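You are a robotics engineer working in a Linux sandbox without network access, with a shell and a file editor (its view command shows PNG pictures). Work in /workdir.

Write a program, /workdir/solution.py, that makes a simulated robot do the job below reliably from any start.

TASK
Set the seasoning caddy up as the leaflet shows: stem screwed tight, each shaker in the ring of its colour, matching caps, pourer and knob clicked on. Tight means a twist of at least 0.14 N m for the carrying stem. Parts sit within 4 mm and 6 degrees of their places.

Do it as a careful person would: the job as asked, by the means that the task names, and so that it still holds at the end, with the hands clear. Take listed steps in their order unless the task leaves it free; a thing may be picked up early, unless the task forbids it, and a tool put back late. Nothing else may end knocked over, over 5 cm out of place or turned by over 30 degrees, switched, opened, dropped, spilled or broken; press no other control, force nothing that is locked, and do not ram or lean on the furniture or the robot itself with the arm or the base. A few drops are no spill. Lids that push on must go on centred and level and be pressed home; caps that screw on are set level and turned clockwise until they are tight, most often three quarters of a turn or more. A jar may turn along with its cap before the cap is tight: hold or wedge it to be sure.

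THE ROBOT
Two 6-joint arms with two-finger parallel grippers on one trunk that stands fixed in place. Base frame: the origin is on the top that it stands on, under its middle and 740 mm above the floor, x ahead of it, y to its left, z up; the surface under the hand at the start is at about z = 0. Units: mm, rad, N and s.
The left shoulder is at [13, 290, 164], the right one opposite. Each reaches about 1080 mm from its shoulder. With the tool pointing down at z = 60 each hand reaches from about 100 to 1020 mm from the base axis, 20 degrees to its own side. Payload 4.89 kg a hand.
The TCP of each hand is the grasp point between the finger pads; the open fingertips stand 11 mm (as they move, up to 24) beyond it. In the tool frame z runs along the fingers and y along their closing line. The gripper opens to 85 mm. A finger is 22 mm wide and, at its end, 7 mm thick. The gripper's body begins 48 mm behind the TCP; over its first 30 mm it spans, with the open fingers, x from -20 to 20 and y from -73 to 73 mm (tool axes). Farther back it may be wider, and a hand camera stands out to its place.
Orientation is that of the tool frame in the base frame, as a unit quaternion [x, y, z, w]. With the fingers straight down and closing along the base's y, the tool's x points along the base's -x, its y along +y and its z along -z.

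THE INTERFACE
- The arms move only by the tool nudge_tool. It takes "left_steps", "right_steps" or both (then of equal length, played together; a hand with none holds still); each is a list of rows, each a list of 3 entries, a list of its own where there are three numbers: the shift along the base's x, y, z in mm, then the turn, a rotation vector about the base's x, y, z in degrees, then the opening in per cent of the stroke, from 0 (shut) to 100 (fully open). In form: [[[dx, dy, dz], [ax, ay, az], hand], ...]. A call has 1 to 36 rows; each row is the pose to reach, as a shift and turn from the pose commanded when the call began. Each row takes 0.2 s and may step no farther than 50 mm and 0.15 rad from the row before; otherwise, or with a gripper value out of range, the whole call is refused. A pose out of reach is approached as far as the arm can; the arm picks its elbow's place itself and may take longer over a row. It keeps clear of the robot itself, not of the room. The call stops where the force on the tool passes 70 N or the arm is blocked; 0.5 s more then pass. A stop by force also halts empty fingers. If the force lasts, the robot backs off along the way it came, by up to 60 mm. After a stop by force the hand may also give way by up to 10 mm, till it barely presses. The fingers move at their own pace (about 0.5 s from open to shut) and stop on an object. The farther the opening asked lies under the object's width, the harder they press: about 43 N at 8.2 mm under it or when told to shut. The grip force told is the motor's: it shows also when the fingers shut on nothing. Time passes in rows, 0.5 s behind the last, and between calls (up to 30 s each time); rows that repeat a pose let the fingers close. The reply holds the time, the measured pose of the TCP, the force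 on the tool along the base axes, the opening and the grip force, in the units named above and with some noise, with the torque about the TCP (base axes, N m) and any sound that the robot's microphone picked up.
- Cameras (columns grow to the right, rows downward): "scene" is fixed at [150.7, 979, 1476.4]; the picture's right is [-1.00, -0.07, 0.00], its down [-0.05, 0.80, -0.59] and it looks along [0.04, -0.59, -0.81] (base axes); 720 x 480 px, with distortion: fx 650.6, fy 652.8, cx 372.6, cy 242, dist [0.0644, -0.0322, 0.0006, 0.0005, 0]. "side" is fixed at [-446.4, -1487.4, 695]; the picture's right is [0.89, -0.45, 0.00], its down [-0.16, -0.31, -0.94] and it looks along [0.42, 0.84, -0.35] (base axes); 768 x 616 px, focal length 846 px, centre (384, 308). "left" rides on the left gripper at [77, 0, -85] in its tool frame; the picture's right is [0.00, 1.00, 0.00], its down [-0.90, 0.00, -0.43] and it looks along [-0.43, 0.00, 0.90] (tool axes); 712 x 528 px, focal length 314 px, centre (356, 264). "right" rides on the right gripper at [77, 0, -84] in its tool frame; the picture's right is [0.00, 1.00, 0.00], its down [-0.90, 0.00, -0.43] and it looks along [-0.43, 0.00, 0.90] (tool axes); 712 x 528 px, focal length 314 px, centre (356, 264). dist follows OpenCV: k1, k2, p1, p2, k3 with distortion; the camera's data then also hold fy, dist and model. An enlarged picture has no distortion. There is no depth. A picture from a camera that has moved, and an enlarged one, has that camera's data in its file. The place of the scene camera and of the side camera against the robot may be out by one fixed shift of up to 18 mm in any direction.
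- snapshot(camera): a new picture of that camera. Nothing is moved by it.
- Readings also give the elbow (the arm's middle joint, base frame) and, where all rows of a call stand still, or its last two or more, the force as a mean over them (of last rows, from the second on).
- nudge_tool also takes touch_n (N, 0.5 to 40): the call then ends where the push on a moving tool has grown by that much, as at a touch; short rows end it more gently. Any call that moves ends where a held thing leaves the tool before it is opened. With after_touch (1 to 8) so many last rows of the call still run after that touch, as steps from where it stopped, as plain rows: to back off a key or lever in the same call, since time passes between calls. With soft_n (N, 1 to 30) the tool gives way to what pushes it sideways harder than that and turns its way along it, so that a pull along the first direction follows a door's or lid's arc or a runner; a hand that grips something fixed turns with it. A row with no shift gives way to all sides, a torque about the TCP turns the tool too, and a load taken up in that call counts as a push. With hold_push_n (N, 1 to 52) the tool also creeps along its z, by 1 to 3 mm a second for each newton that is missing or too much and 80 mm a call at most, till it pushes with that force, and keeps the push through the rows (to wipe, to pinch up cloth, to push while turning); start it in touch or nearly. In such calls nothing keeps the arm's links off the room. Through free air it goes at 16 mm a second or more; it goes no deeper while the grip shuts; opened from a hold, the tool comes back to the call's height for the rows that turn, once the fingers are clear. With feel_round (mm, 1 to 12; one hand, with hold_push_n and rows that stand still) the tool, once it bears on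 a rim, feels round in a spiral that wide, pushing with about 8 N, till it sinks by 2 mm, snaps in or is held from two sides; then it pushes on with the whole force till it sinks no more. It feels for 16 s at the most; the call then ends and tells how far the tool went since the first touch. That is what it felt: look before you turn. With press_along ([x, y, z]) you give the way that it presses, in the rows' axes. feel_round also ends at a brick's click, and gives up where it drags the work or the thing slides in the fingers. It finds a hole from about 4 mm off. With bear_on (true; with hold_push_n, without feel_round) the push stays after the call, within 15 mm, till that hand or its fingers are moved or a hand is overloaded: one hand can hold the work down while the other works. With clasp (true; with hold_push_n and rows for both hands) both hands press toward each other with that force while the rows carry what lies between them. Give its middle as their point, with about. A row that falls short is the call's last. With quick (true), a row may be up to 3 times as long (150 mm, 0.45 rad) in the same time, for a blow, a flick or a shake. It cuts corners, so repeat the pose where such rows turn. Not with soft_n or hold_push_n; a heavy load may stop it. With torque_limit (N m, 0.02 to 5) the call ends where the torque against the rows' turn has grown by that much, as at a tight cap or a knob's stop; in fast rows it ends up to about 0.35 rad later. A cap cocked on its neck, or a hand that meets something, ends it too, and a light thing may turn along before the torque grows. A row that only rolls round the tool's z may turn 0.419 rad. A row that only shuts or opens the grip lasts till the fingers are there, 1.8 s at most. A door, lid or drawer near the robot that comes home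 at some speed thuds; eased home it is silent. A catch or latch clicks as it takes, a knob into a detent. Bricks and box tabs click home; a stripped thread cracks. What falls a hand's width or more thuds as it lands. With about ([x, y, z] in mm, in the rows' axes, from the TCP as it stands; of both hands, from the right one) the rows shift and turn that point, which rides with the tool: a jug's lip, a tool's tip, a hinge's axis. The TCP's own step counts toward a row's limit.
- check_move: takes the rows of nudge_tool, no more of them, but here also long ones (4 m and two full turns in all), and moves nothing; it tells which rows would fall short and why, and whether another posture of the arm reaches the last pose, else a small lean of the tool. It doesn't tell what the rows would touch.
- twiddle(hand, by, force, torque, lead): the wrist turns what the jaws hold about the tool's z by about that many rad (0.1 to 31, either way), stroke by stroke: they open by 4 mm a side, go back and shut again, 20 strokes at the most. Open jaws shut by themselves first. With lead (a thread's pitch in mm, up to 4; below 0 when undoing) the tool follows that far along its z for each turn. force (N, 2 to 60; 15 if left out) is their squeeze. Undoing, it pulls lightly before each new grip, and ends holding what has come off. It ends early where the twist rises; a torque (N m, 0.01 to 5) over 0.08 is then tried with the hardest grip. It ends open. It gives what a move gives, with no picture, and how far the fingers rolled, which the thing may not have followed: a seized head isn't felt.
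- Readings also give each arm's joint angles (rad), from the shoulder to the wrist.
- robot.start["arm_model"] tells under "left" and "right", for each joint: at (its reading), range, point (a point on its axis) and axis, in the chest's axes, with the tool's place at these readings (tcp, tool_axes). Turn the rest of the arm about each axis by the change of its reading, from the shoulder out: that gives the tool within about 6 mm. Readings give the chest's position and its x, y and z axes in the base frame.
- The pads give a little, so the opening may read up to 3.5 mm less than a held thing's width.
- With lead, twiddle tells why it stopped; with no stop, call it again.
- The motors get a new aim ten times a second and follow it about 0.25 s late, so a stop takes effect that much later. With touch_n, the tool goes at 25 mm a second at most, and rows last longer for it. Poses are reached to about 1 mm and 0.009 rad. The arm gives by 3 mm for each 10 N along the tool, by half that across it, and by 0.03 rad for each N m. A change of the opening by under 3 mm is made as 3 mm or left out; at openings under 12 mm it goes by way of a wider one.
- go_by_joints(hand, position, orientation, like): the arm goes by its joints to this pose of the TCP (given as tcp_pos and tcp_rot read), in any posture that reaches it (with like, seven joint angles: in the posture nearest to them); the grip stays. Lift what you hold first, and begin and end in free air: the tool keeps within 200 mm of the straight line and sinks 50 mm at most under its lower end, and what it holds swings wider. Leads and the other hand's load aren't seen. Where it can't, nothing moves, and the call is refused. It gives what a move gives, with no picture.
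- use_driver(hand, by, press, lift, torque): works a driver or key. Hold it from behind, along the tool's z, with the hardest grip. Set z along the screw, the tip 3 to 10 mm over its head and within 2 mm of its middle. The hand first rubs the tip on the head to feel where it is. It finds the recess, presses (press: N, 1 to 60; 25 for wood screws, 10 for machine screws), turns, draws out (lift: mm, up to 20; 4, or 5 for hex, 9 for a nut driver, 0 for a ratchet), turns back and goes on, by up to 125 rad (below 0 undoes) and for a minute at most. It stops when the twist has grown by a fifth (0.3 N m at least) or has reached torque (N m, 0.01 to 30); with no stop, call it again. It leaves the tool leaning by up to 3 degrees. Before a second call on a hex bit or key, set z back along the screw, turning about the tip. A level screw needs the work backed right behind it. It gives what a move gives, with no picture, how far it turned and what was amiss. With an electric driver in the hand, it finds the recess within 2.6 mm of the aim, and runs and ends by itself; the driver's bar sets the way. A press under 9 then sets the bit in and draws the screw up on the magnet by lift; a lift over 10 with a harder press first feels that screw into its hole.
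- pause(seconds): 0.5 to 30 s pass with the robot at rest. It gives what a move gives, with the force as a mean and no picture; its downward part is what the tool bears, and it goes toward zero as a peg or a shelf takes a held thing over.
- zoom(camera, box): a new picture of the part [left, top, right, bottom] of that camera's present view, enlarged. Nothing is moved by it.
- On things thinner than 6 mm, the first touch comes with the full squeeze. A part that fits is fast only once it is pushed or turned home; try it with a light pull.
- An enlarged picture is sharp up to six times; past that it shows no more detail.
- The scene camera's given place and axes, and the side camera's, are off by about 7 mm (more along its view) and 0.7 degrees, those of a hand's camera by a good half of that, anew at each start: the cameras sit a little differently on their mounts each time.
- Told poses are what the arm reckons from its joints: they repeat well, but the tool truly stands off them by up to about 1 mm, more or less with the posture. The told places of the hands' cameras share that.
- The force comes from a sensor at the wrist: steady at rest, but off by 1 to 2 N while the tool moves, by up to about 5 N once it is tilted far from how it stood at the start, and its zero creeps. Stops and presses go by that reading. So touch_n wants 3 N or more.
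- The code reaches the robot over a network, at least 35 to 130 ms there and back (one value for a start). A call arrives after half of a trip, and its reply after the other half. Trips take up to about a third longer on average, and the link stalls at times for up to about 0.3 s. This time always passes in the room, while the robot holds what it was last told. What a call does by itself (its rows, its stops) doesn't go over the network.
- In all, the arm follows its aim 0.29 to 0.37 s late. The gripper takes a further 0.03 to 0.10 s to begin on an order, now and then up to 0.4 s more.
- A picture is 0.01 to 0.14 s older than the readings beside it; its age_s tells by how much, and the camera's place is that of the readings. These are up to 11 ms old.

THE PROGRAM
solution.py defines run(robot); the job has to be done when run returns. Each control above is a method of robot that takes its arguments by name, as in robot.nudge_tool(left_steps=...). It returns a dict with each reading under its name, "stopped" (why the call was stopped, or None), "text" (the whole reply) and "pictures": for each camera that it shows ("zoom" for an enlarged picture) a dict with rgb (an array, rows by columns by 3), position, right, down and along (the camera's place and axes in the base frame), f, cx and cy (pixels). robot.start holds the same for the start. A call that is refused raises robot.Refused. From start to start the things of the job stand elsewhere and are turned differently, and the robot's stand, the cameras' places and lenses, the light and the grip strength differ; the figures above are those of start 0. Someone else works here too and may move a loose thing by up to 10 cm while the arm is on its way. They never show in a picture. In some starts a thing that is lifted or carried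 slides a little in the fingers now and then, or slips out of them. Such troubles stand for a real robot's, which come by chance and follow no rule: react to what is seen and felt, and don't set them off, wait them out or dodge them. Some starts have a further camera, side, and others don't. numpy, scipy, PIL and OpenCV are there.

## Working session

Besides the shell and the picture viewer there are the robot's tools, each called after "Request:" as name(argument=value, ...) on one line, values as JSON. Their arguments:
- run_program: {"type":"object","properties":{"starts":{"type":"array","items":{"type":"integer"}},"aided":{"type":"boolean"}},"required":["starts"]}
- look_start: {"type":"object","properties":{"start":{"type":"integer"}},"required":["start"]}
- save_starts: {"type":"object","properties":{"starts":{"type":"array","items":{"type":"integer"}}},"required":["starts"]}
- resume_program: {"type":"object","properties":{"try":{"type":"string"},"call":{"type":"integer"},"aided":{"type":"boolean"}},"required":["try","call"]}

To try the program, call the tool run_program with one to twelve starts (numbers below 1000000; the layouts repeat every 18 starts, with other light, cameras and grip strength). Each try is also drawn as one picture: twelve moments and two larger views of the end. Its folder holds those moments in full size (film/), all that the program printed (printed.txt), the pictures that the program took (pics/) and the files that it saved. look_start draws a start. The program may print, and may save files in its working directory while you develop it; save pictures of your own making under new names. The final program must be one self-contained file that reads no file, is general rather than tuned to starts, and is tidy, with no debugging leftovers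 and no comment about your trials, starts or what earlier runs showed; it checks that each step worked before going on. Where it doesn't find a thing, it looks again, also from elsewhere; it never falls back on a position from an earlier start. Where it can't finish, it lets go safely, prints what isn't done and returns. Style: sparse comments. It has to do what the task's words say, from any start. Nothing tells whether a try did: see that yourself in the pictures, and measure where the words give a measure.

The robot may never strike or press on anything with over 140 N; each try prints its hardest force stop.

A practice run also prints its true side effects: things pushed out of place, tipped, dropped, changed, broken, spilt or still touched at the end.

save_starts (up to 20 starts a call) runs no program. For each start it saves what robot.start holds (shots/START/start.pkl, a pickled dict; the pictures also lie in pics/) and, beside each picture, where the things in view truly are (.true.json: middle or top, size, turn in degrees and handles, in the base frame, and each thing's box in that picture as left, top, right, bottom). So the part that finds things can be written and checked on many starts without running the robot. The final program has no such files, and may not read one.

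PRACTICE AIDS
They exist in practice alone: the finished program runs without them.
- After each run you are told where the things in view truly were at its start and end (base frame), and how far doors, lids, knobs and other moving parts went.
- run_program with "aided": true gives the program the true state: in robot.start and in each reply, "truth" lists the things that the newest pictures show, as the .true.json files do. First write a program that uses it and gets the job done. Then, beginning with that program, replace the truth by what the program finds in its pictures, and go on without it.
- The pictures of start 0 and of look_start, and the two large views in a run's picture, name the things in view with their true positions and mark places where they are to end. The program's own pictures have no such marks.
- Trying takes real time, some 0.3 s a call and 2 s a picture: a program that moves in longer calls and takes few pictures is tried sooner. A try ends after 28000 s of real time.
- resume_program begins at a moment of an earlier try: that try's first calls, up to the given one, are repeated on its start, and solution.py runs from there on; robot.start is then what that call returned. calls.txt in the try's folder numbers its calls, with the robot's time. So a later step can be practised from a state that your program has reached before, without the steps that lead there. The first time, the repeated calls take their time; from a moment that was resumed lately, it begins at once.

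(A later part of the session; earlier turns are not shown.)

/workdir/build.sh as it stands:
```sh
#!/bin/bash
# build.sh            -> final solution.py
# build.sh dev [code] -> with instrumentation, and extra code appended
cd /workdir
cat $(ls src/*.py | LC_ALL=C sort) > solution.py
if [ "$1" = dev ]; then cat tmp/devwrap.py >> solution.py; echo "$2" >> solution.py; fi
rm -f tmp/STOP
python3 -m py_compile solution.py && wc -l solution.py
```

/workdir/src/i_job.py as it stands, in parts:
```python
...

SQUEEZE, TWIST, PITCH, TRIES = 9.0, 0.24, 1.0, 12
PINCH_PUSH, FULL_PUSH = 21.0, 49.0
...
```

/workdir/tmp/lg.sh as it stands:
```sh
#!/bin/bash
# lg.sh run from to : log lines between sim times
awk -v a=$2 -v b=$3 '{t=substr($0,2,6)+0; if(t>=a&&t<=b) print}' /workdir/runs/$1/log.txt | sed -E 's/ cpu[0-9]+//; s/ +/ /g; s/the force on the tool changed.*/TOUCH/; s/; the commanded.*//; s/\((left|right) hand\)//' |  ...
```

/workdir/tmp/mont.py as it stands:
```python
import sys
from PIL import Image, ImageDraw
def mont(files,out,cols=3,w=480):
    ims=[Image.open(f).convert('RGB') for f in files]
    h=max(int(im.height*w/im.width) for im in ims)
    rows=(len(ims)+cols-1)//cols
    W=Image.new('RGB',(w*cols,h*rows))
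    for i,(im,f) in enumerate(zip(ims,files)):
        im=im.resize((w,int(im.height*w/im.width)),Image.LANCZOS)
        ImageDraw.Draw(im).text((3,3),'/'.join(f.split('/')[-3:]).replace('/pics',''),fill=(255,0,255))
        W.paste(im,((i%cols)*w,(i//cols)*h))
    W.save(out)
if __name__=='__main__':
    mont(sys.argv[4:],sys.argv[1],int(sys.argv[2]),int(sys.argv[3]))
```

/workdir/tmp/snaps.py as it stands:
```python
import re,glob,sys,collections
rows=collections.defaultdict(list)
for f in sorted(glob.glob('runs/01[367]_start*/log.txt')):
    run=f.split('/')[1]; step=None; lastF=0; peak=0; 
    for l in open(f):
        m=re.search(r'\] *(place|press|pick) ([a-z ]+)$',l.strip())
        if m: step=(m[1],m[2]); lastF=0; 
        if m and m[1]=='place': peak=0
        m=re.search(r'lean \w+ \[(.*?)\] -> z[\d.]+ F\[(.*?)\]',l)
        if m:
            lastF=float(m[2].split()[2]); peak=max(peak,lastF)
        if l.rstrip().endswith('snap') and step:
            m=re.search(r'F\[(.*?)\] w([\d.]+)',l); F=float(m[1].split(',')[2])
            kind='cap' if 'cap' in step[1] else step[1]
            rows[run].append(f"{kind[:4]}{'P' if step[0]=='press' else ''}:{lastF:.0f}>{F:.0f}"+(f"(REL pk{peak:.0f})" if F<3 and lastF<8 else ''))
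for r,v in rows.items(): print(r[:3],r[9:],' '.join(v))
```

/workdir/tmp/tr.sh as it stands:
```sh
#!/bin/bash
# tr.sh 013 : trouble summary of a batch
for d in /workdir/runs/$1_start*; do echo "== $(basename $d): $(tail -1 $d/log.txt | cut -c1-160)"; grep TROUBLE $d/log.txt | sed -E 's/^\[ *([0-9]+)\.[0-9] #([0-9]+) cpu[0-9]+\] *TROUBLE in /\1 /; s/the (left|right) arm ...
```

Request:
run_program(starts=[90,93,97,103,105,107,111,115,121,123,125,126])

```text
start 90: the program ran to its end; ended at 1055 s after 524 calls; force stops 0; side effects: none; picture: runs/019_start90/film.png
truly, at the start (base frame, mm): caddy block middle [339.0, -89.0, 22.0], turned -33.0 degrees; paprika shaker middle [315.0, 160.0, 45.0], turned -96.0 degrees; pepper shaker middle [410.0, 146.0, 45.0], turned -123.0 degrees; garlic shaker middle [325.0, 266.0, 45.0], turned 120.0 degrees; oil cruet middle [251.0, 357.0, 63.0], turned 169.0 degrees; measuring scoop middle [186.0, 286.0, 21.0], turned 177.0 degrees; red cap middle [263.0, -396.0, 16.0], turned -54.0 degrees; black cap middle [482.0, -316.0, 14.0], turned -138.0 degrees; yellow cap middle [174.0, -367.0, 8.0], turned 173.0 degrees; blue cap middle [347.0, -408.0, 16.0], turned 76.0 degrees; oil pourer middle [305.0, -495.0, 19.0], turned 93.0 degrees; carrying stem middle [423.0, -320.0, 70.0], turned -90.0 degrees; wooden knob middle [332.0, -308.0, 25.0], turned -25.0 degrees; caddy leaflet middle [628.0, -83.0, 133.0], turned -90.0 degrees; cap board middle [353.0, -400.0, 13.0], turned -90.0 degrees; shaker board middle [323.0, 240.0, 4.0], turned -96.0 degrees
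truly, at the end (base frame, mm): caddy block middle [339.0, -89.0, 22.0], turned -33.0 degrees; paprika shaker middle [263.0, 8.0, 49.0], turned -115.0 degrees; pepper shaker middle [321.0, -29.0, 49.0], turned 99.0 degrees; garlic shaker middle [227.0, -49.0, 49.0], turned 72.0 degrees; salt shaker middle [283.0, -86.0, 49.0], turned -116.0 degrees; oil cruet middle [437.0, -116.0, 67.0], turned 107.0 degrees; measuring scoop middle [379.0, -166.0, 28.0], turned -33.0 degrees; red cap middle [263.0, 8.0, 83.0], turned 18.0 degrees; black cap middle [321.0, -29.0, 83.0], turned -97.0 degrees; yellow cap middle [227.0, -49.0, 83.0], turned -130.0 degrees; blue cap middle [283.0, -86.0, 83.0], turned 118.0 degrees; oil pourer middle [437.0, -116.0, 133.0], turned 131.0 degrees; carrying stem middle [360.0, -79.0, 94.0], turned -44.0 degrees; wooden knob middle [360.0, -79.0, 161.0], turned 17.0 degrees; caddy leaflet middle [628.0, -83.0, 133.0], turned -90.0 degrees; shaker board middle [323.0, 240.0, 4.0], turned -96.0 degrees

start 93: the program ran to its end; ended at 916 s after 453 calls; force stops 0; side effects: none; picture: runs/019_start93/film.png
truly, at the start (base frame, mm): caddy block middle [326.0, 73.0, 22.0], turned -91.0 degrees; paprika shaker middle [329.0, 314.0, 45.0], turned -93.0 degrees; pepper shaker middle [470.0, 262.0, 37.0], turned -2.0 degrees; garlic shaker middle [328.0, 394.0, 45.0], turned -93.0 degrees; salt shaker middle [132.0, 308.0, 22.0], turned 90.0 degrees; oil cruet middle [355.0, 509.0, 63.0], turned 180.0 degrees; measuring scoop middle [204.0, 426.0, 20.0], turned -32.0 degrees; red cap middle [245.0, -255.0, 14.0], turned -69.0 degrees; black cap middle [266.0, -185.0, 16.0], turned -4.0 degrees; yellow cap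 middle [201.0, -379.0, 8.0], turned -32.0 degrees; blue cap middle [364.0, -271.0, 16.0], turned 22.0 degrees; oil pourer middle [518.0, -239.0, 11.0], turned -14.0 degrees; carrying stem middle [443.0, -164.0, 70.0], turned -89.0 degrees; wooden knob middle [165.0, -106.0, 17.0], turned 89.0 degrees; teal t-shirt middle [613.0, 558.0, 11.0], its own corners (two of the hem, then the upper outer ends) [[567.0, 715.0, 9.0], [659.0, 715.0, 10.0], [713.0, 613.0, 10.0], [512.0, 613.0, 10.0]], the middle of its top edge [613.0, 741.0, 2.0], 28% lying open; caddy leaflet middle [633.0, 30.0, 133.0], turned -89.0 degrees
truly, at the end (base frame, mm): caddy block middle [326.0, 73.0, 22.0], turned -91.0 degrees; paprika shaker middle [368.0, 189.0, 49.0], turned -108.0 degrees; pepper shaker middle [367.0, 121.0, 49.0], turned 162.0 degrees; garlic shaker middle [300.0, 190.0, 49.0], turned -140.0 degrees; salt shaker middle [299.0, 122.0, 49.0], turned 158.0 degrees; oil cruet middle [354.0, -25.0, 67.0], turned 89.0 degrees; measuring scoop middle [283.0, -1.0, 28.0], turned -90.0 degrees; red cap middle [368.0, 189.0, 83.0], turned -25.0 degrees; black cap middle [367.0, 121.0, 83.0], turned 10.0 degrees; yellow cap middle [300.0, 190.0, 83.0], turned 39.0 degrees; blue cap middle [299.0, 122.0, 83.0], turned 82.0 degrees; oil pourer middle [354.0, -25.0, 133.0], turned -108.0 degrees; carrying stem middle [345.0, 61.0, 94.0], turned -51.0 degrees; wooden knob middle [345.0, 61.0, 161.0], turned 88.0 degrees; caddy leaflet middle [633.0, 30.0, 133.0], turned -89.0 degrees; shaker board middle [333.0, 394.0, 4.0], turned -93.0 degrees

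start 97: the program ran to its end; ended at 879 s after 447 calls; force stops 0; side effects: none; picture: runs/019_start97/film.png
truly, at the start (base frame, mm): caddy block middle [241.0, -50.0, 22.0], turned -89.0 degrees; paprika shaker middle [227.0, 186.0, 45.0], turned 59.0 degrees; pepper shaker middle [456.0, 188.0, 22.0], turned -95.0 degrees; garlic shaker middle [224.0, 300.0, 45.0], turned 30.0 degrees; salt shaker middle [81.0, 185.0, 37.0], turned 22.0 degrees; oil cruet middle [353.0, 280.0, 63.0], turned -90.0 degrees; measuring scoop middle [319.0, 452.0, 16.0], turned -10.0 degrees; red cap middle [187.0, -336.0, 16.0], turned 8.0 degrees; black cap middle [121.0, -250.0, 8.0], turned 23.0 degrees; yellow cap middle [505.0, -436.0, 8.0], turned -33.0 degrees; blue cap middle [266.0, -344.0, 16.0], turned -3.0 degrees; oil pourer middle [423.0, -200.0, 11.0], turned 161.0 degrees; carrying stem middle [373.0, -270.0, 70.0], turned -90.0 degrees; wooden knob middle [436.0, -305.0, 17.0], turned -129.0 degrees; caddy leaflet middle [590.0, -83.0, 133.0], turned -94.0 degrees; teal t-shirt middle [563.0, 458.0, 11.0], its own corners (two of the hem, then the upper outer ends) [[517.0, 615.0, 9.0], [609.0, 615.0, 10.0], [663.0, 513.0, 10.0], [462.0, 513.0, 10.0]], the middle of its top edge [563.0, 641.0, 2.0], 28% lying open
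truly, at the end (base frame, mm): caddy block middle [241.0, -50.0, 22.0], turned -89.0 degrees; paprika shaker middle [279.0, 65.0, 49.0], turned 44.0 degrees; pepper shaker middle [280.0, -3.0, 49.0], turned -125.0 degrees; garlic shaker middle [212.0, 66.0, 49.0], turned -14.0 degrees; salt shaker middle [213.0, -3.0, 49.0], turned 8.0 degrees; oil cruet middle [273.0, -149.0, 67.0], turned -150.0 degrees; measuring scoop middle [200.0, -126.0, 28.0], turned -89.0 degrees; red cap middle [279.0, 65.0, 83.0], turned 39.0 degrees; black cap middle [280.0, -3.0, 83.0], turned 54.0 degrees; yellow cap middle [212.0, 66.0, 83.0], turned 57.0 degrees; blue cap middle [213.0, -3.0, 83.0], turned 57.0 degrees; oil pourer middle [273.0, -149.0, 133.0], turned -180.0 degrees; carrying stem middle [261.0, -62.0, 94.0], turned -42.0 degrees; wooden knob middle [261.0, -62.0, 161.0], turned -84.0 degrees; caddy leaflet middle [590.0, -83.0, 133.0], turned -94.0 degrees; cap board middle [303.0, -350.0, 13.0], turned -90.0 degrees

start 103: the program ran to its end; ended at 802 s after 423 calls; force stops 0; side effects: none; picture: runs/019_start103/film.png
truly, at the start (base frame, mm): caddy block middle [312.0, -12.0, 22.0], turned -91.0 degrees; paprika shaker middle [323.0, 195.0, 45.0], turned -90.0 degrees; pepper shaker middle [368.0, 471.0, 37.0], turned -174.0 degrees; garlic shaker middle [278.0, 284.0, 45.0], turned -29.0 degrees; salt shaker middle [243.0, 200.0, 45.0], turned -90.0 degrees; oil cruet middle [458.0, 48.0, 55.0], turned -103.0 degrees; measuring scoop middle [424.0, 271.0, 24.0], turned -107.0 degrees; red cap middle [208.0, -332.0, 16.0], turned 76.0 degrees; black cap middle [250.0, -242.0, 16.0], turned -41.0 degrees; yellow cap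 middle [441.0, -410.0, 14.0], turned -28.0 degrees; blue cap middle [303.0, -354.0, 16.0], turned -144.0 degrees; oil pourer middle [433.0, -287.0, 19.0], turned 154.0 degrees; carrying stem middle [382.0, -269.0, 70.0], turned -90.0 degrees; wooden knob middle [459.0, -116.0, 17.0], turned -167.0 degrees; caddy leaflet middle [609.0, -73.0, 133.0], turned -89.0 degrees; shaker board middle [323.0, 275.0, 4.0], turned -90.0 degrees
truly, at the end (base frame, mm): caddy block middle [312.0, -12.0, 22.0], turned -91.0 degrees; paprika shaker middle [354.0, 104.0, 49.0], turned -106.0 degrees; pepper shaker middle [352.0, 36.0, 49.0], turned -40.0 degrees; garlic shaker middle [286.0, 105.0, 49.0], turned -59.0 degrees; salt shaker middle [285.0, 37.0, 49.0], turned -150.0 degrees; oil cruet middle [341.0, -110.0, 67.0], turned -120.0 degrees; measuring scoop middle [269.0, -86.0, 28.0], turned -91.0 degrees; red cap middle [354.0, 104.0, 83.0], turned 135.0 degrees; black cap middle [352.0, 36.0, 83.0], turned -12.0 degrees; yellow cap middle [286.0, 105.0, 83.0], turned 41.0 degrees; blue cap middle [285.0, 37.0, 83.0], turned -85.0 degrees; oil pourer middle [341.0, -110.0, 133.0], turned -151.0 degrees; carrying stem middle [332.0, -24.0, 94.0], turned -55.0 degrees; wooden knob middle [332.0, -24.0, 161.0], turned -153.0 degrees; caddy leaflet middle [609.0, -73.0, 133.0], turned -89.0 degrees; cap board middle [311.0, -349.0, 13.0], turned -90.0 degrees

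start 105: the program ran to its end; ended at 814 s after 427 calls; force stops 0; side effects: none; picture: runs/019_start105/film.png
truly, at the start (base frame, mm): caddy block middle [269.0, -81.0, 22.0], turned -96.0 degrees; paprika shaker middle [318.0, 139.0, 45.0], turned -88.0 degrees; pepper shaker middle [441.0, 38.0, 37.0], turned 149.0 degrees; garlic shaker middle [354.0, 244.0, 45.0], turned -148.0 degrees; salt shaker middle [239.0, 153.0, 45.0], turned 79.0 degrees; oil cruet middle [509.0, 158.0, 42.0], turned 56.0 degrees; measuring scoop middle [351.0, 347.0, 20.0], turned -43.0 degrees; red cap middle [243.0, -454.0, 16.0], turned 27.0 degrees; black cap middle [413.0, -214.0, 8.0], turned 67.0 degrees; yellow cap middle [225.0, -334.0, 14.0], turned 48.0 degrees; blue cap middle [366.0, -359.0, 16.0], turned -94.0 degrees; oil pourer middle [298.0, -343.0, 19.0], turned -30.0 degrees; carrying stem middle [423.0, -320.0, 70.0], turned -90.0 degrees; wooden knob middle [544.0, -409.0, 17.0], turned -2.0 degrees; caddy leaflet middle [624.0, -38.0, 133.0], turned -93.0 degrees; cap board middle [353.0, -400.0, 13.0], turned -90.0 degrees
truly, at the end (base frame, mm): caddy block middle [269.0, -81.0, 22.0], turned -96.0 degrees; paprika shaker middle [321.0, 31.0, 49.0], turned -108.0 degrees; pepper shaker middle [314.0, -36.0, 49.0], turned 113.0 degrees; garlic shaker middle [253.0, 38.0, 49.0], turned 176.0 degrees; salt shaker middle [246.0, -30.0, 49.0], turned 119.0 degrees; oil cruet middle [289.0, -181.0, 67.0], turned -99.0 degrees; measuring scoop middle [220.0, -151.0, 28.0], turned -96.0 degrees; red cap middle [321.0, 31.0, 83.0], turned 126.0 degrees; black cap middle [314.0, -36.0, 83.0], turned 122.0 degrees; yellow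 cap middle [253.0, 38.0, 83.0], turned 98.0 degrees; blue cap middle [246.0, -30.0, 83.0], turned -24.0 degrees; oil pourer middle [289.0, -181.0, 133.0], turned -111.0 degrees; carrying stem middle [288.0, -95.0, 94.0], turned -47.0 degrees; wooden knob middle [288.0, -95.0, 161.0], turned 52.0 degrees; caddy leaflet middle [624.0, -38.0, 133.0], turned -93.0 degrees; shaker board middle [315.0, 219.0, 4.0], turned -88.0 degrees

start 107: the program ran to its end; ended at 936 s after 465 calls; force stops 0; side effects: none; picture: runs/019_start107/film.png
truly, at the start (base frame, mm): caddy block middle [318.0, 6.0, 22.0], turned -92.0 degrees; paprika shaker middle [331.0, 249.0, 45.0], turned -88.0 degrees; pepper shaker middle [418.0, 420.0, 45.0], turned -29.0 degrees; garlic shaker middle [324.0, 329.0, 45.0], turned -88.0 degrees; salt shaker middle [250.0, 239.0, 45.0], turned -50.0 degrees; oil cruet middle [402.0, 270.0, 63.0], turned 45.0 degrees; measuring scoop middle [212.0, 361.0, 24.0], turned -81.0 degrees; red cap middle [286.0, -346.0, 16.0], turned 171.0 degrees; black cap middle [250.0, -263.0, 16.0], turned -176.0 degrees; yellow cap middle [469.0, -384.0, 14.0], turned 92.0 degrees; blue cap middle [316.0, -270.0, 16.0], turned -87.0 degrees; oil pourer middle [296.0, -403.0, 19.0], turned 51.0 degrees; carrying stem middle [404.0, -215.0, 70.0], turned -87.0 degrees; wooden knob middle [312.0, -190.0, 25.0], turned -104.0 degrees; caddy leaflet middle [636.0, 53.0, 133.0], turned -96.0 degrees; teal t-shirt middle [613.0, 508.0, 11.0], its own corners (two of the hem, then the upper outer ends) [[567.0, 665.0, 9.0], [659.0, 666.0, 10.0], [713.0, 563.0, 10.0], [512.0, 563.0, 10.0]], the middle of its top edge [612.0, 691.0, 2.0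], 28% lying open
truly, at the end (base frame, mm): caddy block middle [318.0, 5.0, 22.0], turned -92.0 degrees; paprika shaker middle [363.0, 120.0, 49.0], turned -106.0 degrees; pepper shaker middle [360.0, 52.0, 49.0], turned 123.0 degrees; garlic shaker middle [295.0, 122.0, 49.0], turned -136.0 degrees; salt shaker middle [292.0, 54.0, 49.0], turned -113.0 degrees; oil cruet middle [345.0, -93.0, 67.0], turned -2.0 degrees; measuring scoop middle [273.0, -69.0, 28.0], turned -92.0 degrees; red cap middle [363.0, 120.0, 83.0], turned -116.0 degrees; black cap middle [360.0, 52.0, 83.0], turned -104.0 degrees; yellow cap middle [295.0, 122.0, 83.0], turned 37.0 degrees; blue cap middle [292.0, 54.0, 83.0], turned -59.0 degrees; oil pourer middle [345.0, -93.0, 133.0], turned 178.0 degrees; carrying stem middle [338.0, -7.0, 94.0], turned -54.0 degrees; wooden knob middle [338.0, -7.0, 161.0], turned -75.0 degrees; caddy leaflet middle [636.0, 53.0, 133.0], turned -96.0 degrees; cap board middle [338.0, -299.0, 13.0], turned -87.0 degrees

start 111: the program ran to its end; ended at 860 s after 457 calls; force stops 0; side effects: none; picture: runs/019_start111/film.png
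truly, at the start (base frame, mm): caddy block middle [326.0, 73.0, 22.0], turned -91.0 degrees; paprika shaker middle [329.0, 314.0, 45.0], turned -93.0 degrees; pepper shaker middle [470.0, 262.0, 37.0], turned -2.0 degrees; garlic shaker middle [328.0, 394.0, 45.0], turned -93.0 degrees; salt shaker middle [132.0, 308.0, 22.0], turned 90.0 degrees; oil cruet middle [355.0, 509.0, 63.0], turned 180.0 degrees; measuring scoop middle [204.0, 426.0, 20.0], turned -32.0 degrees; red cap middle [245.0, -255.0, 14.0], turned -69.0 degrees; black cap middle [266.0, -185.0, 16.0], turned -4.0 degrees; yellow cap middle [201.0, -379.0, 8.0], turned -32.0 degrees; blue cap middle [364.0, -271.0, 16.0], turned 22.0 degrees; oil pourer middle [518.0, -239.0, 11.0], turned -14.0 degrees; carrying stem middle [443.0, -164.0, 70.0], turned -89.0 degrees; wooden knob middle [165.0, -106.0, 17.0], turned 89.0 degrees; teal t-shirt middle [613.0, 558.0, 11.0], its own corners (two of the hem, then the upper outer ends) [[567.0, 715.0, 9.0], [659.0, 715.0, 10.0], [713.0, 613.0, 10.0], [512.0, 613.0, 10.0]], the middle of its top edge [613.0, 741.0, 2.0], 28% lying open; caddy leaflet middle [633.0, 30.0, 133.0], turned -89.0 degrees
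truly, at the end (base frame, mm): caddy block middle [326.0, 73.0, 22.0], turned -91.0 degrees; paprika shaker middle [368.0, 189.0, 49.0], turned -108.0 degrees; pepper shaker middle [367.0, 121.0, 49.0], turned 161.0 degrees; garlic shaker middle [300.0, 190.0, 49.0], turned -140.0 degrees; salt shaker middle [298.0, 121.0, 49.0], turned -112.0 degrees; oil cruet middle [354.0, -25.0, 67.0], turned 89.0 degrees; measuring scoop middle [283.0, -1.0, 28.0], turned -91.0 degrees; red cap middle [368.0, 189.0, 83.0], turned -42.0 degrees; black cap middle [367.0, 121.0, 83.0], turned 11.0 degrees; yellow cap middle [300.0, 190.0, 83.0], turned 27.0 degrees; blue cap middle [298.0, 121.0, 83.0], turned 111.0 degrees; oil pourer middle [354.0, -25.0, 133.0], turned -46.0 degrees; carrying stem middle [346.0, 61.0, 94.0], turned -57.0 degrees; wooden knob middle [346.0, 61.0, 161.0], turned 88.0 degrees; caddy leaflet middle [633.0, 30.0, 133.0], turned -89.0 degrees; shaker board middle [333.0, 394.0, 4.0], turned -93.0 degrees

start 115: the program ran to its end; ended at 862 s after 450 calls; force stops 0; side effects: none; picture: runs/019_start115/film.png
truly, at the start (base frame, mm): caddy block middle [241.0, -50.0, 22.0], turned -89.0 degrees; paprika shaker middle [227.0, 186.0, 45.0], turned 59.0 degrees; pepper shaker middle [456.0, 188.0, 22.0], turned -95.0 degrees; garlic shaker middle [224.0, 300.0, 45.0], turned 30.0 degrees; salt shaker middle [81.0, 185.0, 37.0], turned 22.0 degrees; oil cruet middle [353.0, 280.0, 63.0], turned -90.0 degrees; measuring scoop middle [319.0, 452.0, 16.0], turned -10.0 degrees; red cap middle [187.0, -336.0, 16.0], turned 8.0 degrees; black cap middle [121.0, -250.0, 8.0], turned 23.0 degrees; yellow cap middle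 [505.0, -436.0, 8.0], turned -33.0 degrees; blue cap middle [266.0, -344.0, 16.0], turned -3.0 degrees; oil pourer middle [423.0, -200.0, 11.0], turned 161.0 degrees; carrying stem middle [373.0, -270.0, 70.0], turned -90.0 degrees; wooden knob middle [436.0, -305.0, 17.0], turned -129.0 degrees; caddy leaflet middle [590.0, -83.0, 133.0], turned -94.0 degrees; cap board middle [303.0, -350.0, 13.0], turned -90.0 degrees
truly, at the end (base frame, mm): caddy block middle [241.0, -50.0, 22.0], turned -89.0 degrees; paprika shaker middle [280.0, 66.0, 49.0], turned 44.0 degrees; pepper shaker middle [281.0, -3.0, 49.0], turned -125.0 degrees; garlic shaker middle [212.0, 66.0, 49.0], turned -29.0 degrees; salt shaker middle [212.0, -2.0, 49.0], turned 9.0 degrees; oil cruet middle [272.0, -148.0, 67.0], turned -149.0 degrees; measuring scoop middle [199.0, -127.0, 28.0], turned -90.0 degrees; red cap middle [280.0, 66.0, 83.0], turned 39.0 degrees; black cap middle [281.0, -3.0, 83.0], turned 54.0 degrees; yellow cap middle [212.0, 66.0, 83.0], turned 57.0 degrees; blue cap middle [212.0, -2.0, 83.0], turned 57.0 degrees; oil pourer middle [272.0, -148.0, 133.0], turned -119.0 degrees; carrying stem middle [261.0, -62.0, 94.0], turned -44.0 degrees; wooden knob middle [261.0, -62.0, 161.0], turned -84.0 degrees; caddy leaflet middle [590.0, -83.0, 133.0], turned -94.0 degrees; cap board middle [303.0, -350.0, 13.0], turned -90.0 degrees

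start 121: the program ran to its end; ended at 1102 s after 556 calls; force stops 0; side effects: none; picture: runs/019_start121/film.png
truly, at the start (base frame, mm): caddy block middle [312.0, -12.0, 22.0], turned -91.0 degrees; paprika shaker middle [323.0, 195.0, 45.0], turned -90.0 degrees; pepper shaker middle [368.0, 471.0, 37.0], turned -174.0 degrees; garlic shaker middle [278.0, 284.0, 45.0], turned -29.0 degrees; salt shaker middle [243.0, 200.0, 45.0], turned -90.0 degrees; oil cruet middle [458.0, 48.0, 55.0], turned -103.0 degrees; measuring scoop middle [424.0, 271.0, 24.0], turned -107.0 degrees; red cap middle [208.0, -332.0, 16.0], turned 76.0 degrees; black cap middle [250.0, -242.0, 16.0], turned -41.0 degrees; yellow cap middle [441.0, -410.0, 14.0], turned -28.0 degrees; blue cap middle [303.0, -354.0, 16.0], turned -144.0 degrees; oil pourer middle [433.0, -287.0, 19.0], turned 154.0 degrees; carrying stem middle [382.0, -269.0, 70.0], turned -90.0 degrees; wooden knob middle [459.0, -116.0, 17.0], turned -167.0 degrees; caddy leaflet middle [609.0, -73.0, 133.0], turned -89.0 degrees; cap board middle [312.0, -349.0, 13.0], turned -90.0 degrees
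truly, at the end (base frame, mm): caddy block middle [312.0, -12.0, 22.0], turned -91.0 degrees; paprika shaker middle [353.0, 104.0, 49.0], turned -105.0 degrees; pepper shaker middle [353.0, 35.0, 49.0], turned -42.0 degrees; garlic shaker middle [286.0, 105.0, 49.0], turned -61.0 degrees; salt shaker middle [286.0, 37.0, 49.0], turned -151.0 degrees; oil cruet middle [341.0, -110.0, 67.0], turned -119.0 degrees; measuring scoop middle [269.0, -87.0, 28.0], turned -91.0 degrees; red cap middle [353.0, 104.0, 83.0], turned 135.0 degrees; black cap middle [353.0, 35.0, 83.0], turned -11.0 degrees; yellow cap middle [286.0, 105.0, 83.0], turned 45.0 degrees; blue cap middle [286.0, 37.0, 83.0], turned -85.0 degrees; oil pourer middle [341.0, -110.0, 133.0], turned 104.0 degrees; carrying stem middle [332.0, -24.0, 94.0], turned -56.0 degrees; wooden knob middle [332.0, -24.0, 161.0], turned -155.0 degrees; caddy leaflet middle [613.0, -75.0, 133.0], turned -90.0 degrees; cap board middle [311.0, -349.0, 13.0], turned -90.0 degrees

start 123: the program ran to its end; ended at 986 s after 510 calls; force stops 0; side effects: none; picture: runs/019_start123/film.png
truly, at the start (base frame, mm): caddy block middle [269.0, -81.0, 22.0], turned -96.0 degrees; paprika shaker middle [318.0, 139.0, 45.0], turned -88.0 degrees; pepper shaker middle [441.0, 38.0, 37.0], turned 149.0 degrees; garlic shaker middle [355.0, 244.0, 45.0], turned -148.0 degrees; salt shaker middle [239.0, 153.0, 45.0], turned 79.0 degrees; oil cruet middle [509.0, 158.0, 42.0], turned 56.0 degrees; measuring scoop middle [351.0, 346.0, 20.0], turned -43.0 degrees; red cap middle [243.0, -454.0, 16.0], turned 26.0 degrees; black cap middle [413.0, -214.0, 8.0], turned 67.0 degrees; yellow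 cap middle [225.0, -334.0, 14.0], turned 48.0 degrees; blue cap middle [366.0, -359.0, 16.0], turned -94.0 degrees; oil pourer middle [298.0, -343.0, 19.0], turned -30.0 degrees; carrying stem middle [423.0, -320.0, 70.0], turned -90.0 degrees; wooden knob middle [544.0, -409.0, 17.0], turned -2.0 degrees; caddy leaflet middle [624.0, -39.0, 133.0], turned -93.0 degrees; cap board middle [353.0, -400.0, 13.0], turned -90.0 degrees
truly, at the end (base frame, mm): caddy block middle [269.0, -81.0, 22.0], turned -96.0 degrees; paprika shaker middle [320.0, 31.0, 49.0], turned -93.0 degrees; pepper shaker middle [314.0, -37.0, 49.0], turned 82.0 degrees; garlic shaker middle [252.0, 37.0, 49.0], turned 176.0 degrees; salt shaker middle [246.0, -30.0, 49.0], turned 28.0 degrees; oil cruet middle [289.0, -182.0, 67.0], turned -83.0 degrees; measuring scoop middle [220.0, -151.0, 28.0], turned -95.0 degrees; red cap middle [320.0, 31.0, 83.0], turned 126.0 degrees; black cap middle [314.0, -37.0, 83.0], turned 122.0 degrees; yellow cap middle [252.0, 37.0, 83.0], turned 84.0 degrees; blue cap middle [246.0, -30.0, 83.0], turned -41.0 degrees; oil pourer middle [289.0, -182.0, 133.0], turned -95.0 degrees; carrying stem middle [288.0, -95.0, 94.0], turned -45.0 degrees; wooden knob middle [288.0, -95.0, 161.0], turned 52.0 degrees; caddy leaflet middle [625.0, -39.0, 133.0], turned -93.0 degrees; cap board middle [353.0, -400.0, 13.0], turned -90.0 degrees

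start 125: the program ran to its end; ended at 925 s after 479 calls; force stops 0; side effects: none; picture: runs/019_start125/film.png
truly, at the start (base frame, mm): caddy block middle [318.0, 5.0, 22.0], turned -92.0 degrees; paprika shaker middle [331.0, 249.0, 45.0], turned -88.0 degrees; pepper shaker middle [418.0, 420.0, 45.0], turned -29.0 degrees; garlic shaker middle [324.0, 329.0, 45.0], turned -88.0 degrees; salt shaker middle [250.0, 239.0, 45.0], turned -50.0 degrees; oil cruet middle [402.0, 270.0, 63.0], turned 45.0 degrees; measuring scoop middle [212.0, 361.0, 24.0], turned -81.0 degrees; red cap middle [286.0, -346.0, 16.0], turned 171.0 degrees; black cap middle [250.0, -263.0, 16.0], turned -176.0 degrees; yellow cap middle [469.0, -384.0, 14.0], turned 92.0 degrees; blue cap middle [316.0, -270.0, 16.0], turned -87.0 degrees; oil pourer middle [296.0, -403.0, 19.0], turned 51.0 degrees; carrying stem middle [404.0, -215.0, 70.0], turned -87.0 degrees; wooden knob middle [312.0, -190.0, 25.0], turned -104.0 degrees; teal t-shirt middle [613.0, 508.0, 11.0], its own corners (two of the hem, then the upper outer ends) [[567.0, 665.0, 9.0], [659.0, 665.0, 10.0], [713.0, 563.0, 10.0], [512.0, 563.0, 10.0]], the middle of its top edge [613.0, 691.0, 2.0], 28% lying open; caddy leaflet middle [636.0, 53.0, 133.0], turned -96.0 degrees
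truly, at the end (base frame, mm): caddy block middle [318.0, 5.0, 22.0], turned -92.0 degrees; paprika shaker middle [362.0, 120.0, 49.0], turned -105.0 degrees; pepper shaker middle [359.0, 52.0, 49.0], turned 58.0 degrees; garlic shaker middle [294.0, 122.0, 49.0], turned -135.0 degrees; salt shaker middle [292.0, 55.0, 49.0], turned -116.0 degrees; oil cruet middle [344.0, -93.0, 67.0], turned 2.0 degrees; measuring scoop middle [273.0, -69.0, 28.0], turned -93.0 degrees; red cap middle [362.0, 120.0, 83.0], turned -117.0 degrees; black cap middle [359.0, 52.0, 83.0], turned -103.0 degrees; yellow cap middle [294.0, 122.0, 83.0], turned 161.0 degrees; blue cap middle [292.0, 55.0, 83.0], turned 1.0 degrees; oil pourer middle [344.0, -93.0, 133.0], turned -141.0 degrees; carrying stem middle [337.0, -7.0, 94.0], turned -71.0 degrees; wooden knob middle [337.0, -7.0, 161.0], turned -75.0 degrees; caddy leaflet middle [636.0, 53.0, 133.0], turned -96.0 degrees; cap board middle [338.0, -299.0, 13.0], turned -87.0 degrees

start 126: the program ran to its end; ended at 815 s after 411 calls; force stops 0; side effects: none; picture: runs/019_start126/film.png
truly, at the start (base frame, mm): caddy block middle [339.0, -89.0, 22.0], turned -33.0 degrees; paprika shaker middle [315.0, 160.0, 45.0], turned -96.0 degrees; pepper shaker middle [410.0, 146.0, 45.0], turned -123.0 degrees; garlic shaker middle [325.0, 266.0, 45.0], turned 120.0 degrees; salt shaker middle [104.0, 137.0, 37.0], turned -82.0 degrees; oil cruet middle [251.0, 357.0, 63.0], turned 169.0 degrees; measuring scoop middle [186.0, 286.0, 21.0], turned 177.0 degrees; red cap middle [263.0, -396.0, 16.0], turned -54.0 degrees; black cap middle [482.0, -316.0, 14.0], turned -138.0 degrees; yellow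 cap middle [174.0, -367.0, 8.0], turned 173.0 degrees; blue cap middle [347.0, -408.0, 16.0], turned 76.0 degrees; oil pourer middle [305.0, -495.0, 19.0], turned 93.0 degrees; carrying stem middle [423.0, -320.0, 70.0], turned -90.0 degrees; wooden knob middle [332.0, -308.0, 25.0], turned -25.0 degrees; caddy leaflet middle [628.0, -83.0, 133.0], turned -90.0 degrees; shaker board middle [323.0, 240.0, 4.0], turned -96.0 degrees
truly, at the end (base frame, mm): caddy block middle [339.0, -89.0, 22.0], turned -33.0 degrees; paprika shaker middle [263.0, 9.0, 49.0], turned -114.0 degrees; pepper shaker middle [321.0, -29.0, 49.0], turned 99.0 degrees; garlic shaker middle [226.0, -49.0, 49.0], turned 65.0 degrees; salt shaker middle [283.0, -86.0, 49.0], turned -115.0 degrees; oil cruet middle [438.0, -118.0, 67.0], turned 106.0 degrees; measuring scoop middle [378.0, -165.0, 28.0], turned -33.0 degrees; red cap middle [263.0, 9.0, 83.0], turned 34.0 degrees; black cap middle [321.0, -29.0, 83.0], turned -108.0 degrees; yellow cap middle [226.0, -49.0, 83.0], turned -160.0 degrees; blue cap middle [283.0, -86.0, 83.0], turned 147.0 degrees; oil pourer middle [438.0, -118.0, 133.0], turned -136.0 degrees; carrying stem middle [360.0, -79.0, 94.0], turned -45.0 degrees; wooden knob middle [360.0, -79.0, 161.0], turned 16.0 degrees; caddy leaflet middle [628.0, -83.0, 133.0], turned -90.0 degrees; shaker board middle [323.0, 240.0, 4.0], turned -96.0 degrees
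```

```bash
cd /workdir; rm -rf bak/src019; cp -r src bak/src019; tmp/tr.sh 019 | cut -c1-170 | head -70; sed -i "s/01\[367\]/019/" tmp/snaps.py; python3 tmp/snaps.py
```

```text
== 019_start103: [ 802.2 #423 cpu80] END not done: [] tries {}
== 019_start105: [ 814.3 #427 cpu96] END not done: [] tries {}
== 019_start107: [ 936.1 #465 cpu130] END not done: [] tries {'yellow cap': 1}
   591 travel right : it slipped out of the fingers
== 019_start111: [ 860.2 #457 cpu82] END not done: [] tries {}
== 019_start115: [ 861.4 #450 cpu89] END not done: [] tries {}
== 019_start121: [1101.5 #556 cpu135] END not done: [] tries {'pourer': 8, 'scoop': 1}
   747 travel left : it slipped out of the fingers
   785 pick pourer : the fingers did not get the part
   809,821 pick pourer : there is no room to take the pourer
   879 pick pourer : the pourer is not where it was
== 019_start123: [ 986.4 #510 cpu184] END not done: [] tries {'black shaker': 1}
   468 pick black shaker : the black shaker has moved
== 019_start125: [ 924.8 #479 cpu87] END not done: [] tries {'stem': 1, 'black shaker': 1}
   112 pick stem : it slipped out of the fingers
   389 pick black shaker : it slipped out of the fingers
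== 019_start126: [ 814.7 #411 cpu84] END not done: [] tries {}
== 019_start90: [1055.0 #524 cpu129] END not done: [] tries {'yellow cap': 1, 'pourer': 2, 'scoop': 1}
   554 pick yellow cap : the yellow cap has moved
   752 hand_over pourer : the pourer slid in the fingers
   774 travel left : it slipped out of the fingers
   908 travel right : it slipped out of the fingers
== 019_start93: [ 916.2 #453 cpu84] END not done: [] tries {'yellow cap': 1}
   605 pick yellow cap : the yellow cap has moved
== 019_start97: [ 878.7 #447 cpu88] END not done: [] tries {}
019 103 knob:9>18 capP:18>25 capP:9>18 capP:10>17 capP:20>28 pourP:19>26
019 105 knob:10>18 capP:20>28 capP:10>19 capP:19>27 capP:10>18 pour:8>14
019 107 knob:20>22 capP:17>25 capP:19>26 capP:10>19 capP:8>17 pourP:18>25
019 111 knobP:18>25 capP:17>24 capP:18>25 capP:12>20 capP:9>16 pourP:18>26
019 115 knob:0>8 capP:20>28 capP:20>28 capP:19>27 capP:10>19 pourP:17>24
019 121 knob:10>18 capP:9>17 capP:18>27 capP:10>18 capP:20>27 pourP:20>28
019 123 knob:11>20 capP:20>27 capP:11>20 capP:22>30 capP:11>20 pourP:9>15
019 125 knobP:19>27 capP:8>16 capP:10>18 capP:18>26 capP:20>27 pourP:18>25
019 126 knob:9>18 capP:20>28 capP:10>18 capP:10>18 capP:10>19 pour:9>15
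019 90 knob:0>9 capP:20>29 capP:10>18 capP:21>30 capP:10>19 pourP:19>2
019 93 knob:9>17 capP:9>15 capP:18>25 capP:8>15 capP:8>16 pourP:18>26
019 97 knob:0>8 capP:22>30 capP:11>20 capP:20>28 capP:10>20 pourP:19>26
```

```bash
cd /workdir && tmp/lg.sh 019_start121 720 1010 150 | grep -v "lean " | head -110
```

```text
[ 724.9 #363] ~ pourer q0.51 d[ 0.5 1.1 -2.7] 2.6deg
[ 724.9 #363] ~ pourer q0.51 d[-0. 0.1 -0.5] 0.1deg
[ 730.0 #366] ~ pourer q0.52 d[ 0.3 -1.2 0.7] 0.7deg
[ 736.6 #370] . l {'touch_n': 6} pos[462.0, 209.4, 182.7] F[0.0, -0.5, -1.1] w40.9 
[ 742.1 #373] place pourer
[ 747.1 #375] . l {} pos[432.1, 71.3, 210.7] F[0.1, -0.8, -0.1] w12.1 row 7 : the held thing left the tool
[ 747.1 #375] TROUBLE in travel left : it slipped out of the fingers
[ 747.1 #375] recover 
[ 751.8 #376] . r {'seconds': 4} pos[420.8, -229.2, 360.8] F[0.3, 1.4, -0.3] w23.2 
[ 753.5 #377] seek pourer
[ 764.0 #384] search pourer q0.51 [514.3 142.5 11.8] ax[-74 -67 9]
[ 764.0 #384] pick pourer
[ 764.0 #384] access pourer left w12.6 op26.6 tilt25 lean105
[ 774.5 #387] ~ pourer q0.55 d[-0.2 0. -0.2] 1.7deg
[ 776.6 #389] ~ pourer q0.62 d[-0.1 0.1 0.5] 0.4deg
[ 776.6 #389] ~ pourer q0.73 d[ 0. -0. -0.1] 0.0deg
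[ 783.1 #393] . l {'touch_n': 6} pos[535.1, 168.1, 30.5] F[-0.3, -0.3, 0.3] w26.7 
[ 785.8 #395] TROUBLE in pick pourer : the fingers did not get the part
[ 785.8 #395] recover 
[ 787.6 #396] pick pourer
[ 787.6 #396] access pourer left w12.6 op26.6 tilt26 lean105
[ 798.0 #399] ~ pourer q0.48 d[ 0.7 -1.3 -0.5] 3.4deg
[ 798.0 #399] access pourer none
[ 809.8 #404] ~ pourer q0.55 d[-0.3 -0.3 -0.4] 6.6deg
[ 809.8 #404] TROUBLE in pick pourer : there is no room to take the pourer
[ 809.8 #404] recover 
[ 809.8 #404] pick pourer
[ 809.8 #404] access pourer none
[ 821.6 #409] ~ pourer q0.60 d[-0.1 -0.2 1.1] 2.9deg
[ 821.6 #409] TROUBLE in pick pourer : there is no room to take the pourer
[ 821.6 #409] recover 
[ 821.6 #409] pick pourer
[ 821.6 #409] access pourer left w4.0 op4.0 tilt0 lean71
[ 830.5 #412] ~ pourer q0.47 d[-0.2 0.2 0.2] 0.2deg
[ 832.5 #414] ~ pourer q0.66 d[ 0. -0.3 -0. ] 0.3deg
[ 832.5 #414] ~ pourer q0.64 d[-0.1 0.1 0.3] 0.1deg
[ 836.4 #417] draw_clear pourer left
[ 840.8 #418] . l {'touch_n': 4} pos[504.4, 121.4, 43.5] F[-0.7, 0.4, 1.8] w4.0 
[ 843.3 #419] pick pourer
[ 843.3 #419] access pourer left w4.0 op4.0 tilt15 lean72
[ 852.9 #422] ~ pourer q0.47 d[-0.1 0.2 -0.1] 7.3deg
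[ 855.0 #424] ~ pourer q0.50 d[-0.1 -0.3 -0.6] 2.3deg
[ 855.0 #424] ~ pourer q0.56 d[ 0.2 0.7 -1.5] 0.1deg
[ 858.8 #427] draw_clear pourer left
[ 863.2 #428] . l {'touch_n': 4} pos[502.2, 115.2, 41.8] F[-0.1, 0.6, -0.3] w4.0 row 19 : TOUCH
[ 869.2 #429] . l {'hold_push_n': 5} pos[480.3, 142.2, 27.0] F[1.4, -1.9, 4.1] w4.0 
[ 873.1 #431] pick pourer
[ 873.1 #431] access pourer left w12.6 op36.6 tilt16 lean75
[ 879.3 #434] ~ pourer q0.19 d[-7.9 -8.8 -0.1] 14.9deg
[ 879.3 #434] search pourer q0.45 LOST
[ 879.3 #434] TROUBLE in pick pourer : the pourer is not where it was
[ 879.3 #434] recover 
[ 879.3 #434] seek pourer
[ 887.6 #440] search pourer q0.45 LOST
[ 905.0 #447] search pourer q0.38 [509.6 151.9 16. ] ax[-88 48 0]
[ 905.0 #447] pick pourer
[ 905.0 #447] access pourer left w21 op45 tilt0 lean90
[ 923.9 #450] ~ pourer q0.34 d[ 0.2 -0.8 -0. ] 2.6deg
[ 926.0 #452] ~ pourer q0.55 d[ 0.3 -1.2 -2.5] 3.5deg
[ 926.0 #452] ~ pourer q0.53 d[ 0.9 -0.5 -1.5] 0.6deg
[ 932.9 #456] . l {'touch_n': 6} pos[510.1, 149.6, 28.8] F[0.0, 0.9, 0.8] w45.3 
[ 937.1 #458] hand_over pourer
[ 937.1 #459] ~ pourer q0.43 d[ 1.2 -0.4 -2.7] 4.1deg
[ 937.1 #459] ~ pourer q0.44 d[ 0.6 -0.3 -1.1] 1.4deg
[ 937.1 #459] set_down pourer
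[ 944.6 #461] . l {'touch_n': 4} pos[291.9, 277.3, 38.0] F[-0.2, 0.5, 0.6] w20.5 row 15 : TOUCH
[ 948.1 #463] pick pourer
[ 948.1 #463] access pourer left w12.6 op36.6 tilt1 lean90
[ 951.6 #466] ~ pourer q0.51 d[-2.3 2.7 -0.2] 0.2deg
[ 953.8 #468] ~ pourer q0.59 d[ 0.1 -0.2 0.2] 0.5deg
[ 953.8 #468] ~ pourer q0.61 d[-0.1 0.1 0.2] 0.2deg
[ 960.5 #472] . l {'touch_n': 6} pos[305.1, 258.9, 37.3] F[-0.4, 0.3, 0.7] w36.9 
[ 963.8 #474] hand_over pourer
[ 963.8 #475] ~ pourer q0.58 d[ 0.6 -0.2 -1.5] 0.0deg
[ 963.8 #475] ~ pourer q0.58 d[ 0. -0. -0.1] 0.2deg
[ 973.3 #478] ~ pourer q0.53 d[ 0.7 -0.1 -1.2] 0.3deg
[ 973.3 #478] ~ pourer q0.53 d[ 0. -0.1 -0.4] 0.1deg
[ 977.8 #481] ~ pourer q0.56 d[-0.2 -0.1 -1.3] 0.7deg
[ 984.5 #485] . r {'touch_n': 6} pos[504.2, -50.3, 192.8] F[-0.2, 0.6, -0.8] w41.2 
[ 989.9 #488] place pourer
[ 992.7 #490] ~ pourer q0.52 d[ 3.1 0.8 -3.3] 1.0deg
[ 992.7 #490] ~ pourer q0.52 d[ 0.5 0. -0.7] 0.3deg
[ 992.7 #490] aim pourer goal [ 337.8 -109.7 152.5] seat [0.3 0.2 0. ] in_hand [-3.9 1. 46.4] ax[ 1 0 -100] baseq0.47 shown0.85
[ 994.8 #492] ~ pourer q0.53 d[-0.8 0.1 0.1] 0.3deg
[ 994.8 #492] ~ pourer q0.53 d[-0. 0. 0.1] 0.0deg
[ 994.8 #492] aim pourer goal [ 337.8 -109.6 152.8] seat [-0. 0.3 0.1] in_hand [-3.5 1.1 46.7] ax[ 1 0 -100] baseq0.44 shown0.80
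[1002.1 #496] . r {'touch_n': 4} pos[338.2, -110.2, 152.6] F[0.3, 1.9, 1.0] w20.5 row 13 : TOUCH
[1006.2 #499] insert pourer short -0.5 side [ 0.7 -0.4]
```

```bash
cd /workdir && ls runs/019_start121/fits/*.jpg | awk -F/ '{n=substr($NF,1,4)+0; if(n>=384&&n<=452) print $NF}' | tr '\n' ' '; F=runs/019_start121/fits; python3 tmp/mont.py tmp/m121.png 3 420 $(ls $F/0387*pourer* | head -1) $(ls $F/0389*pourer* | tail -1) $(ls $F/0399*pourer* | head -1) $(ls $F/0414*pourer* | head -1) $(ls $F/0434*pourer* | head -1) $(ls $F/0452*pourer* | head -1)
```

```text
0387_107_pourer.jpg 0389_108_pourer.jpg 0389_109_pourer.jpg 0399_110_pourer.jpg 0404_111_pourer.jpg 0409_112_pourer.jpg 0412_113_pourer.jpg 0414_114_pourer.jpg 0414_115_pourer.jpg 0422_116_pourer.jpg 0424_117_pourer.jpg 0424_118_pourer.jpg 0434_119_pourer.jpg 0450_120_pourer.jpg 0452_121_pourer.jpg 0452_122_pourer.jpg 
```

View /workdir/tmp/m121.png

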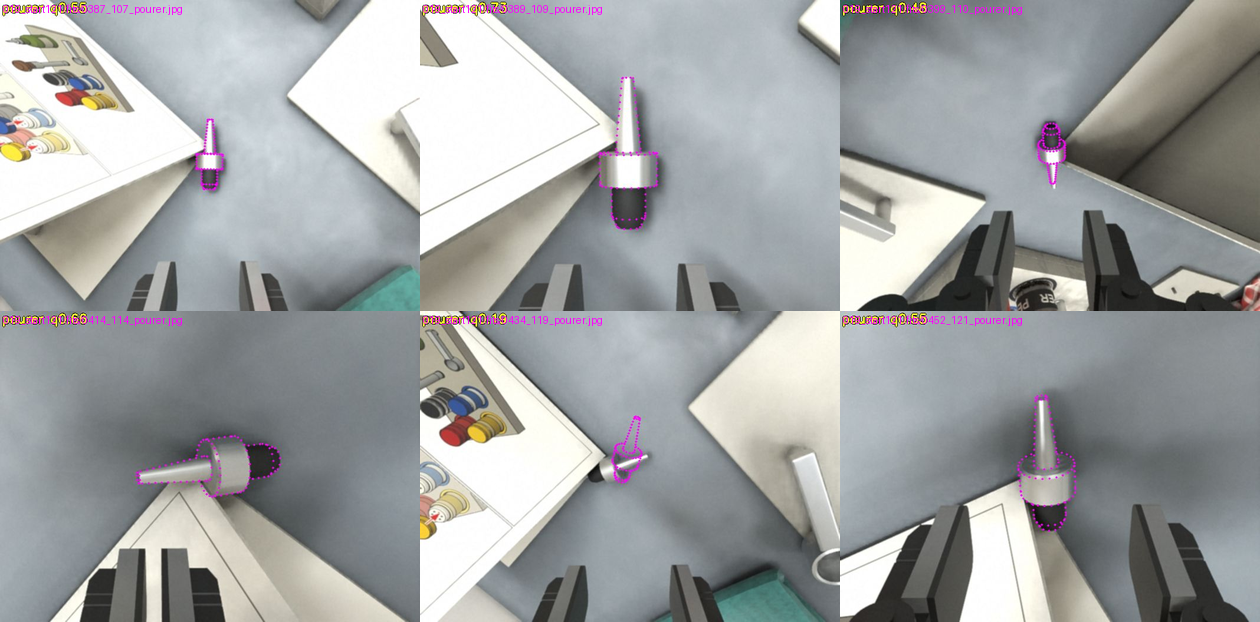

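```bash
cd /workdir && sed -i 's/^SQUEEZE, TWIST, PITCH, TRIES = 9.0, 0.24, 1.0, 12/SQUEEZE, TWIST, PITCH, TRIES = 9.0, 0.24, 1.0, 20/' src/i_job.py && ./build.sh && grep -n "TRIES =" solution.py && grep -n -i "open(\|pickle\|debug\|truth\|#.*start\|print(" solution.py; grep -c "#" solution.py; md5sum solution.py; cp solution.py bak/final020.py
```

```text
1915 solution.py
1562:SQUEEZE, TWIST, PITCH, TRIES = 9.0, 0.24, 1.0, 20
1915:    print("Not done: " + ", ".join(left) if left else "The caddy is set up.")
9
95e94e40c7f4a15399941e40dbcbef12  solution.py
```

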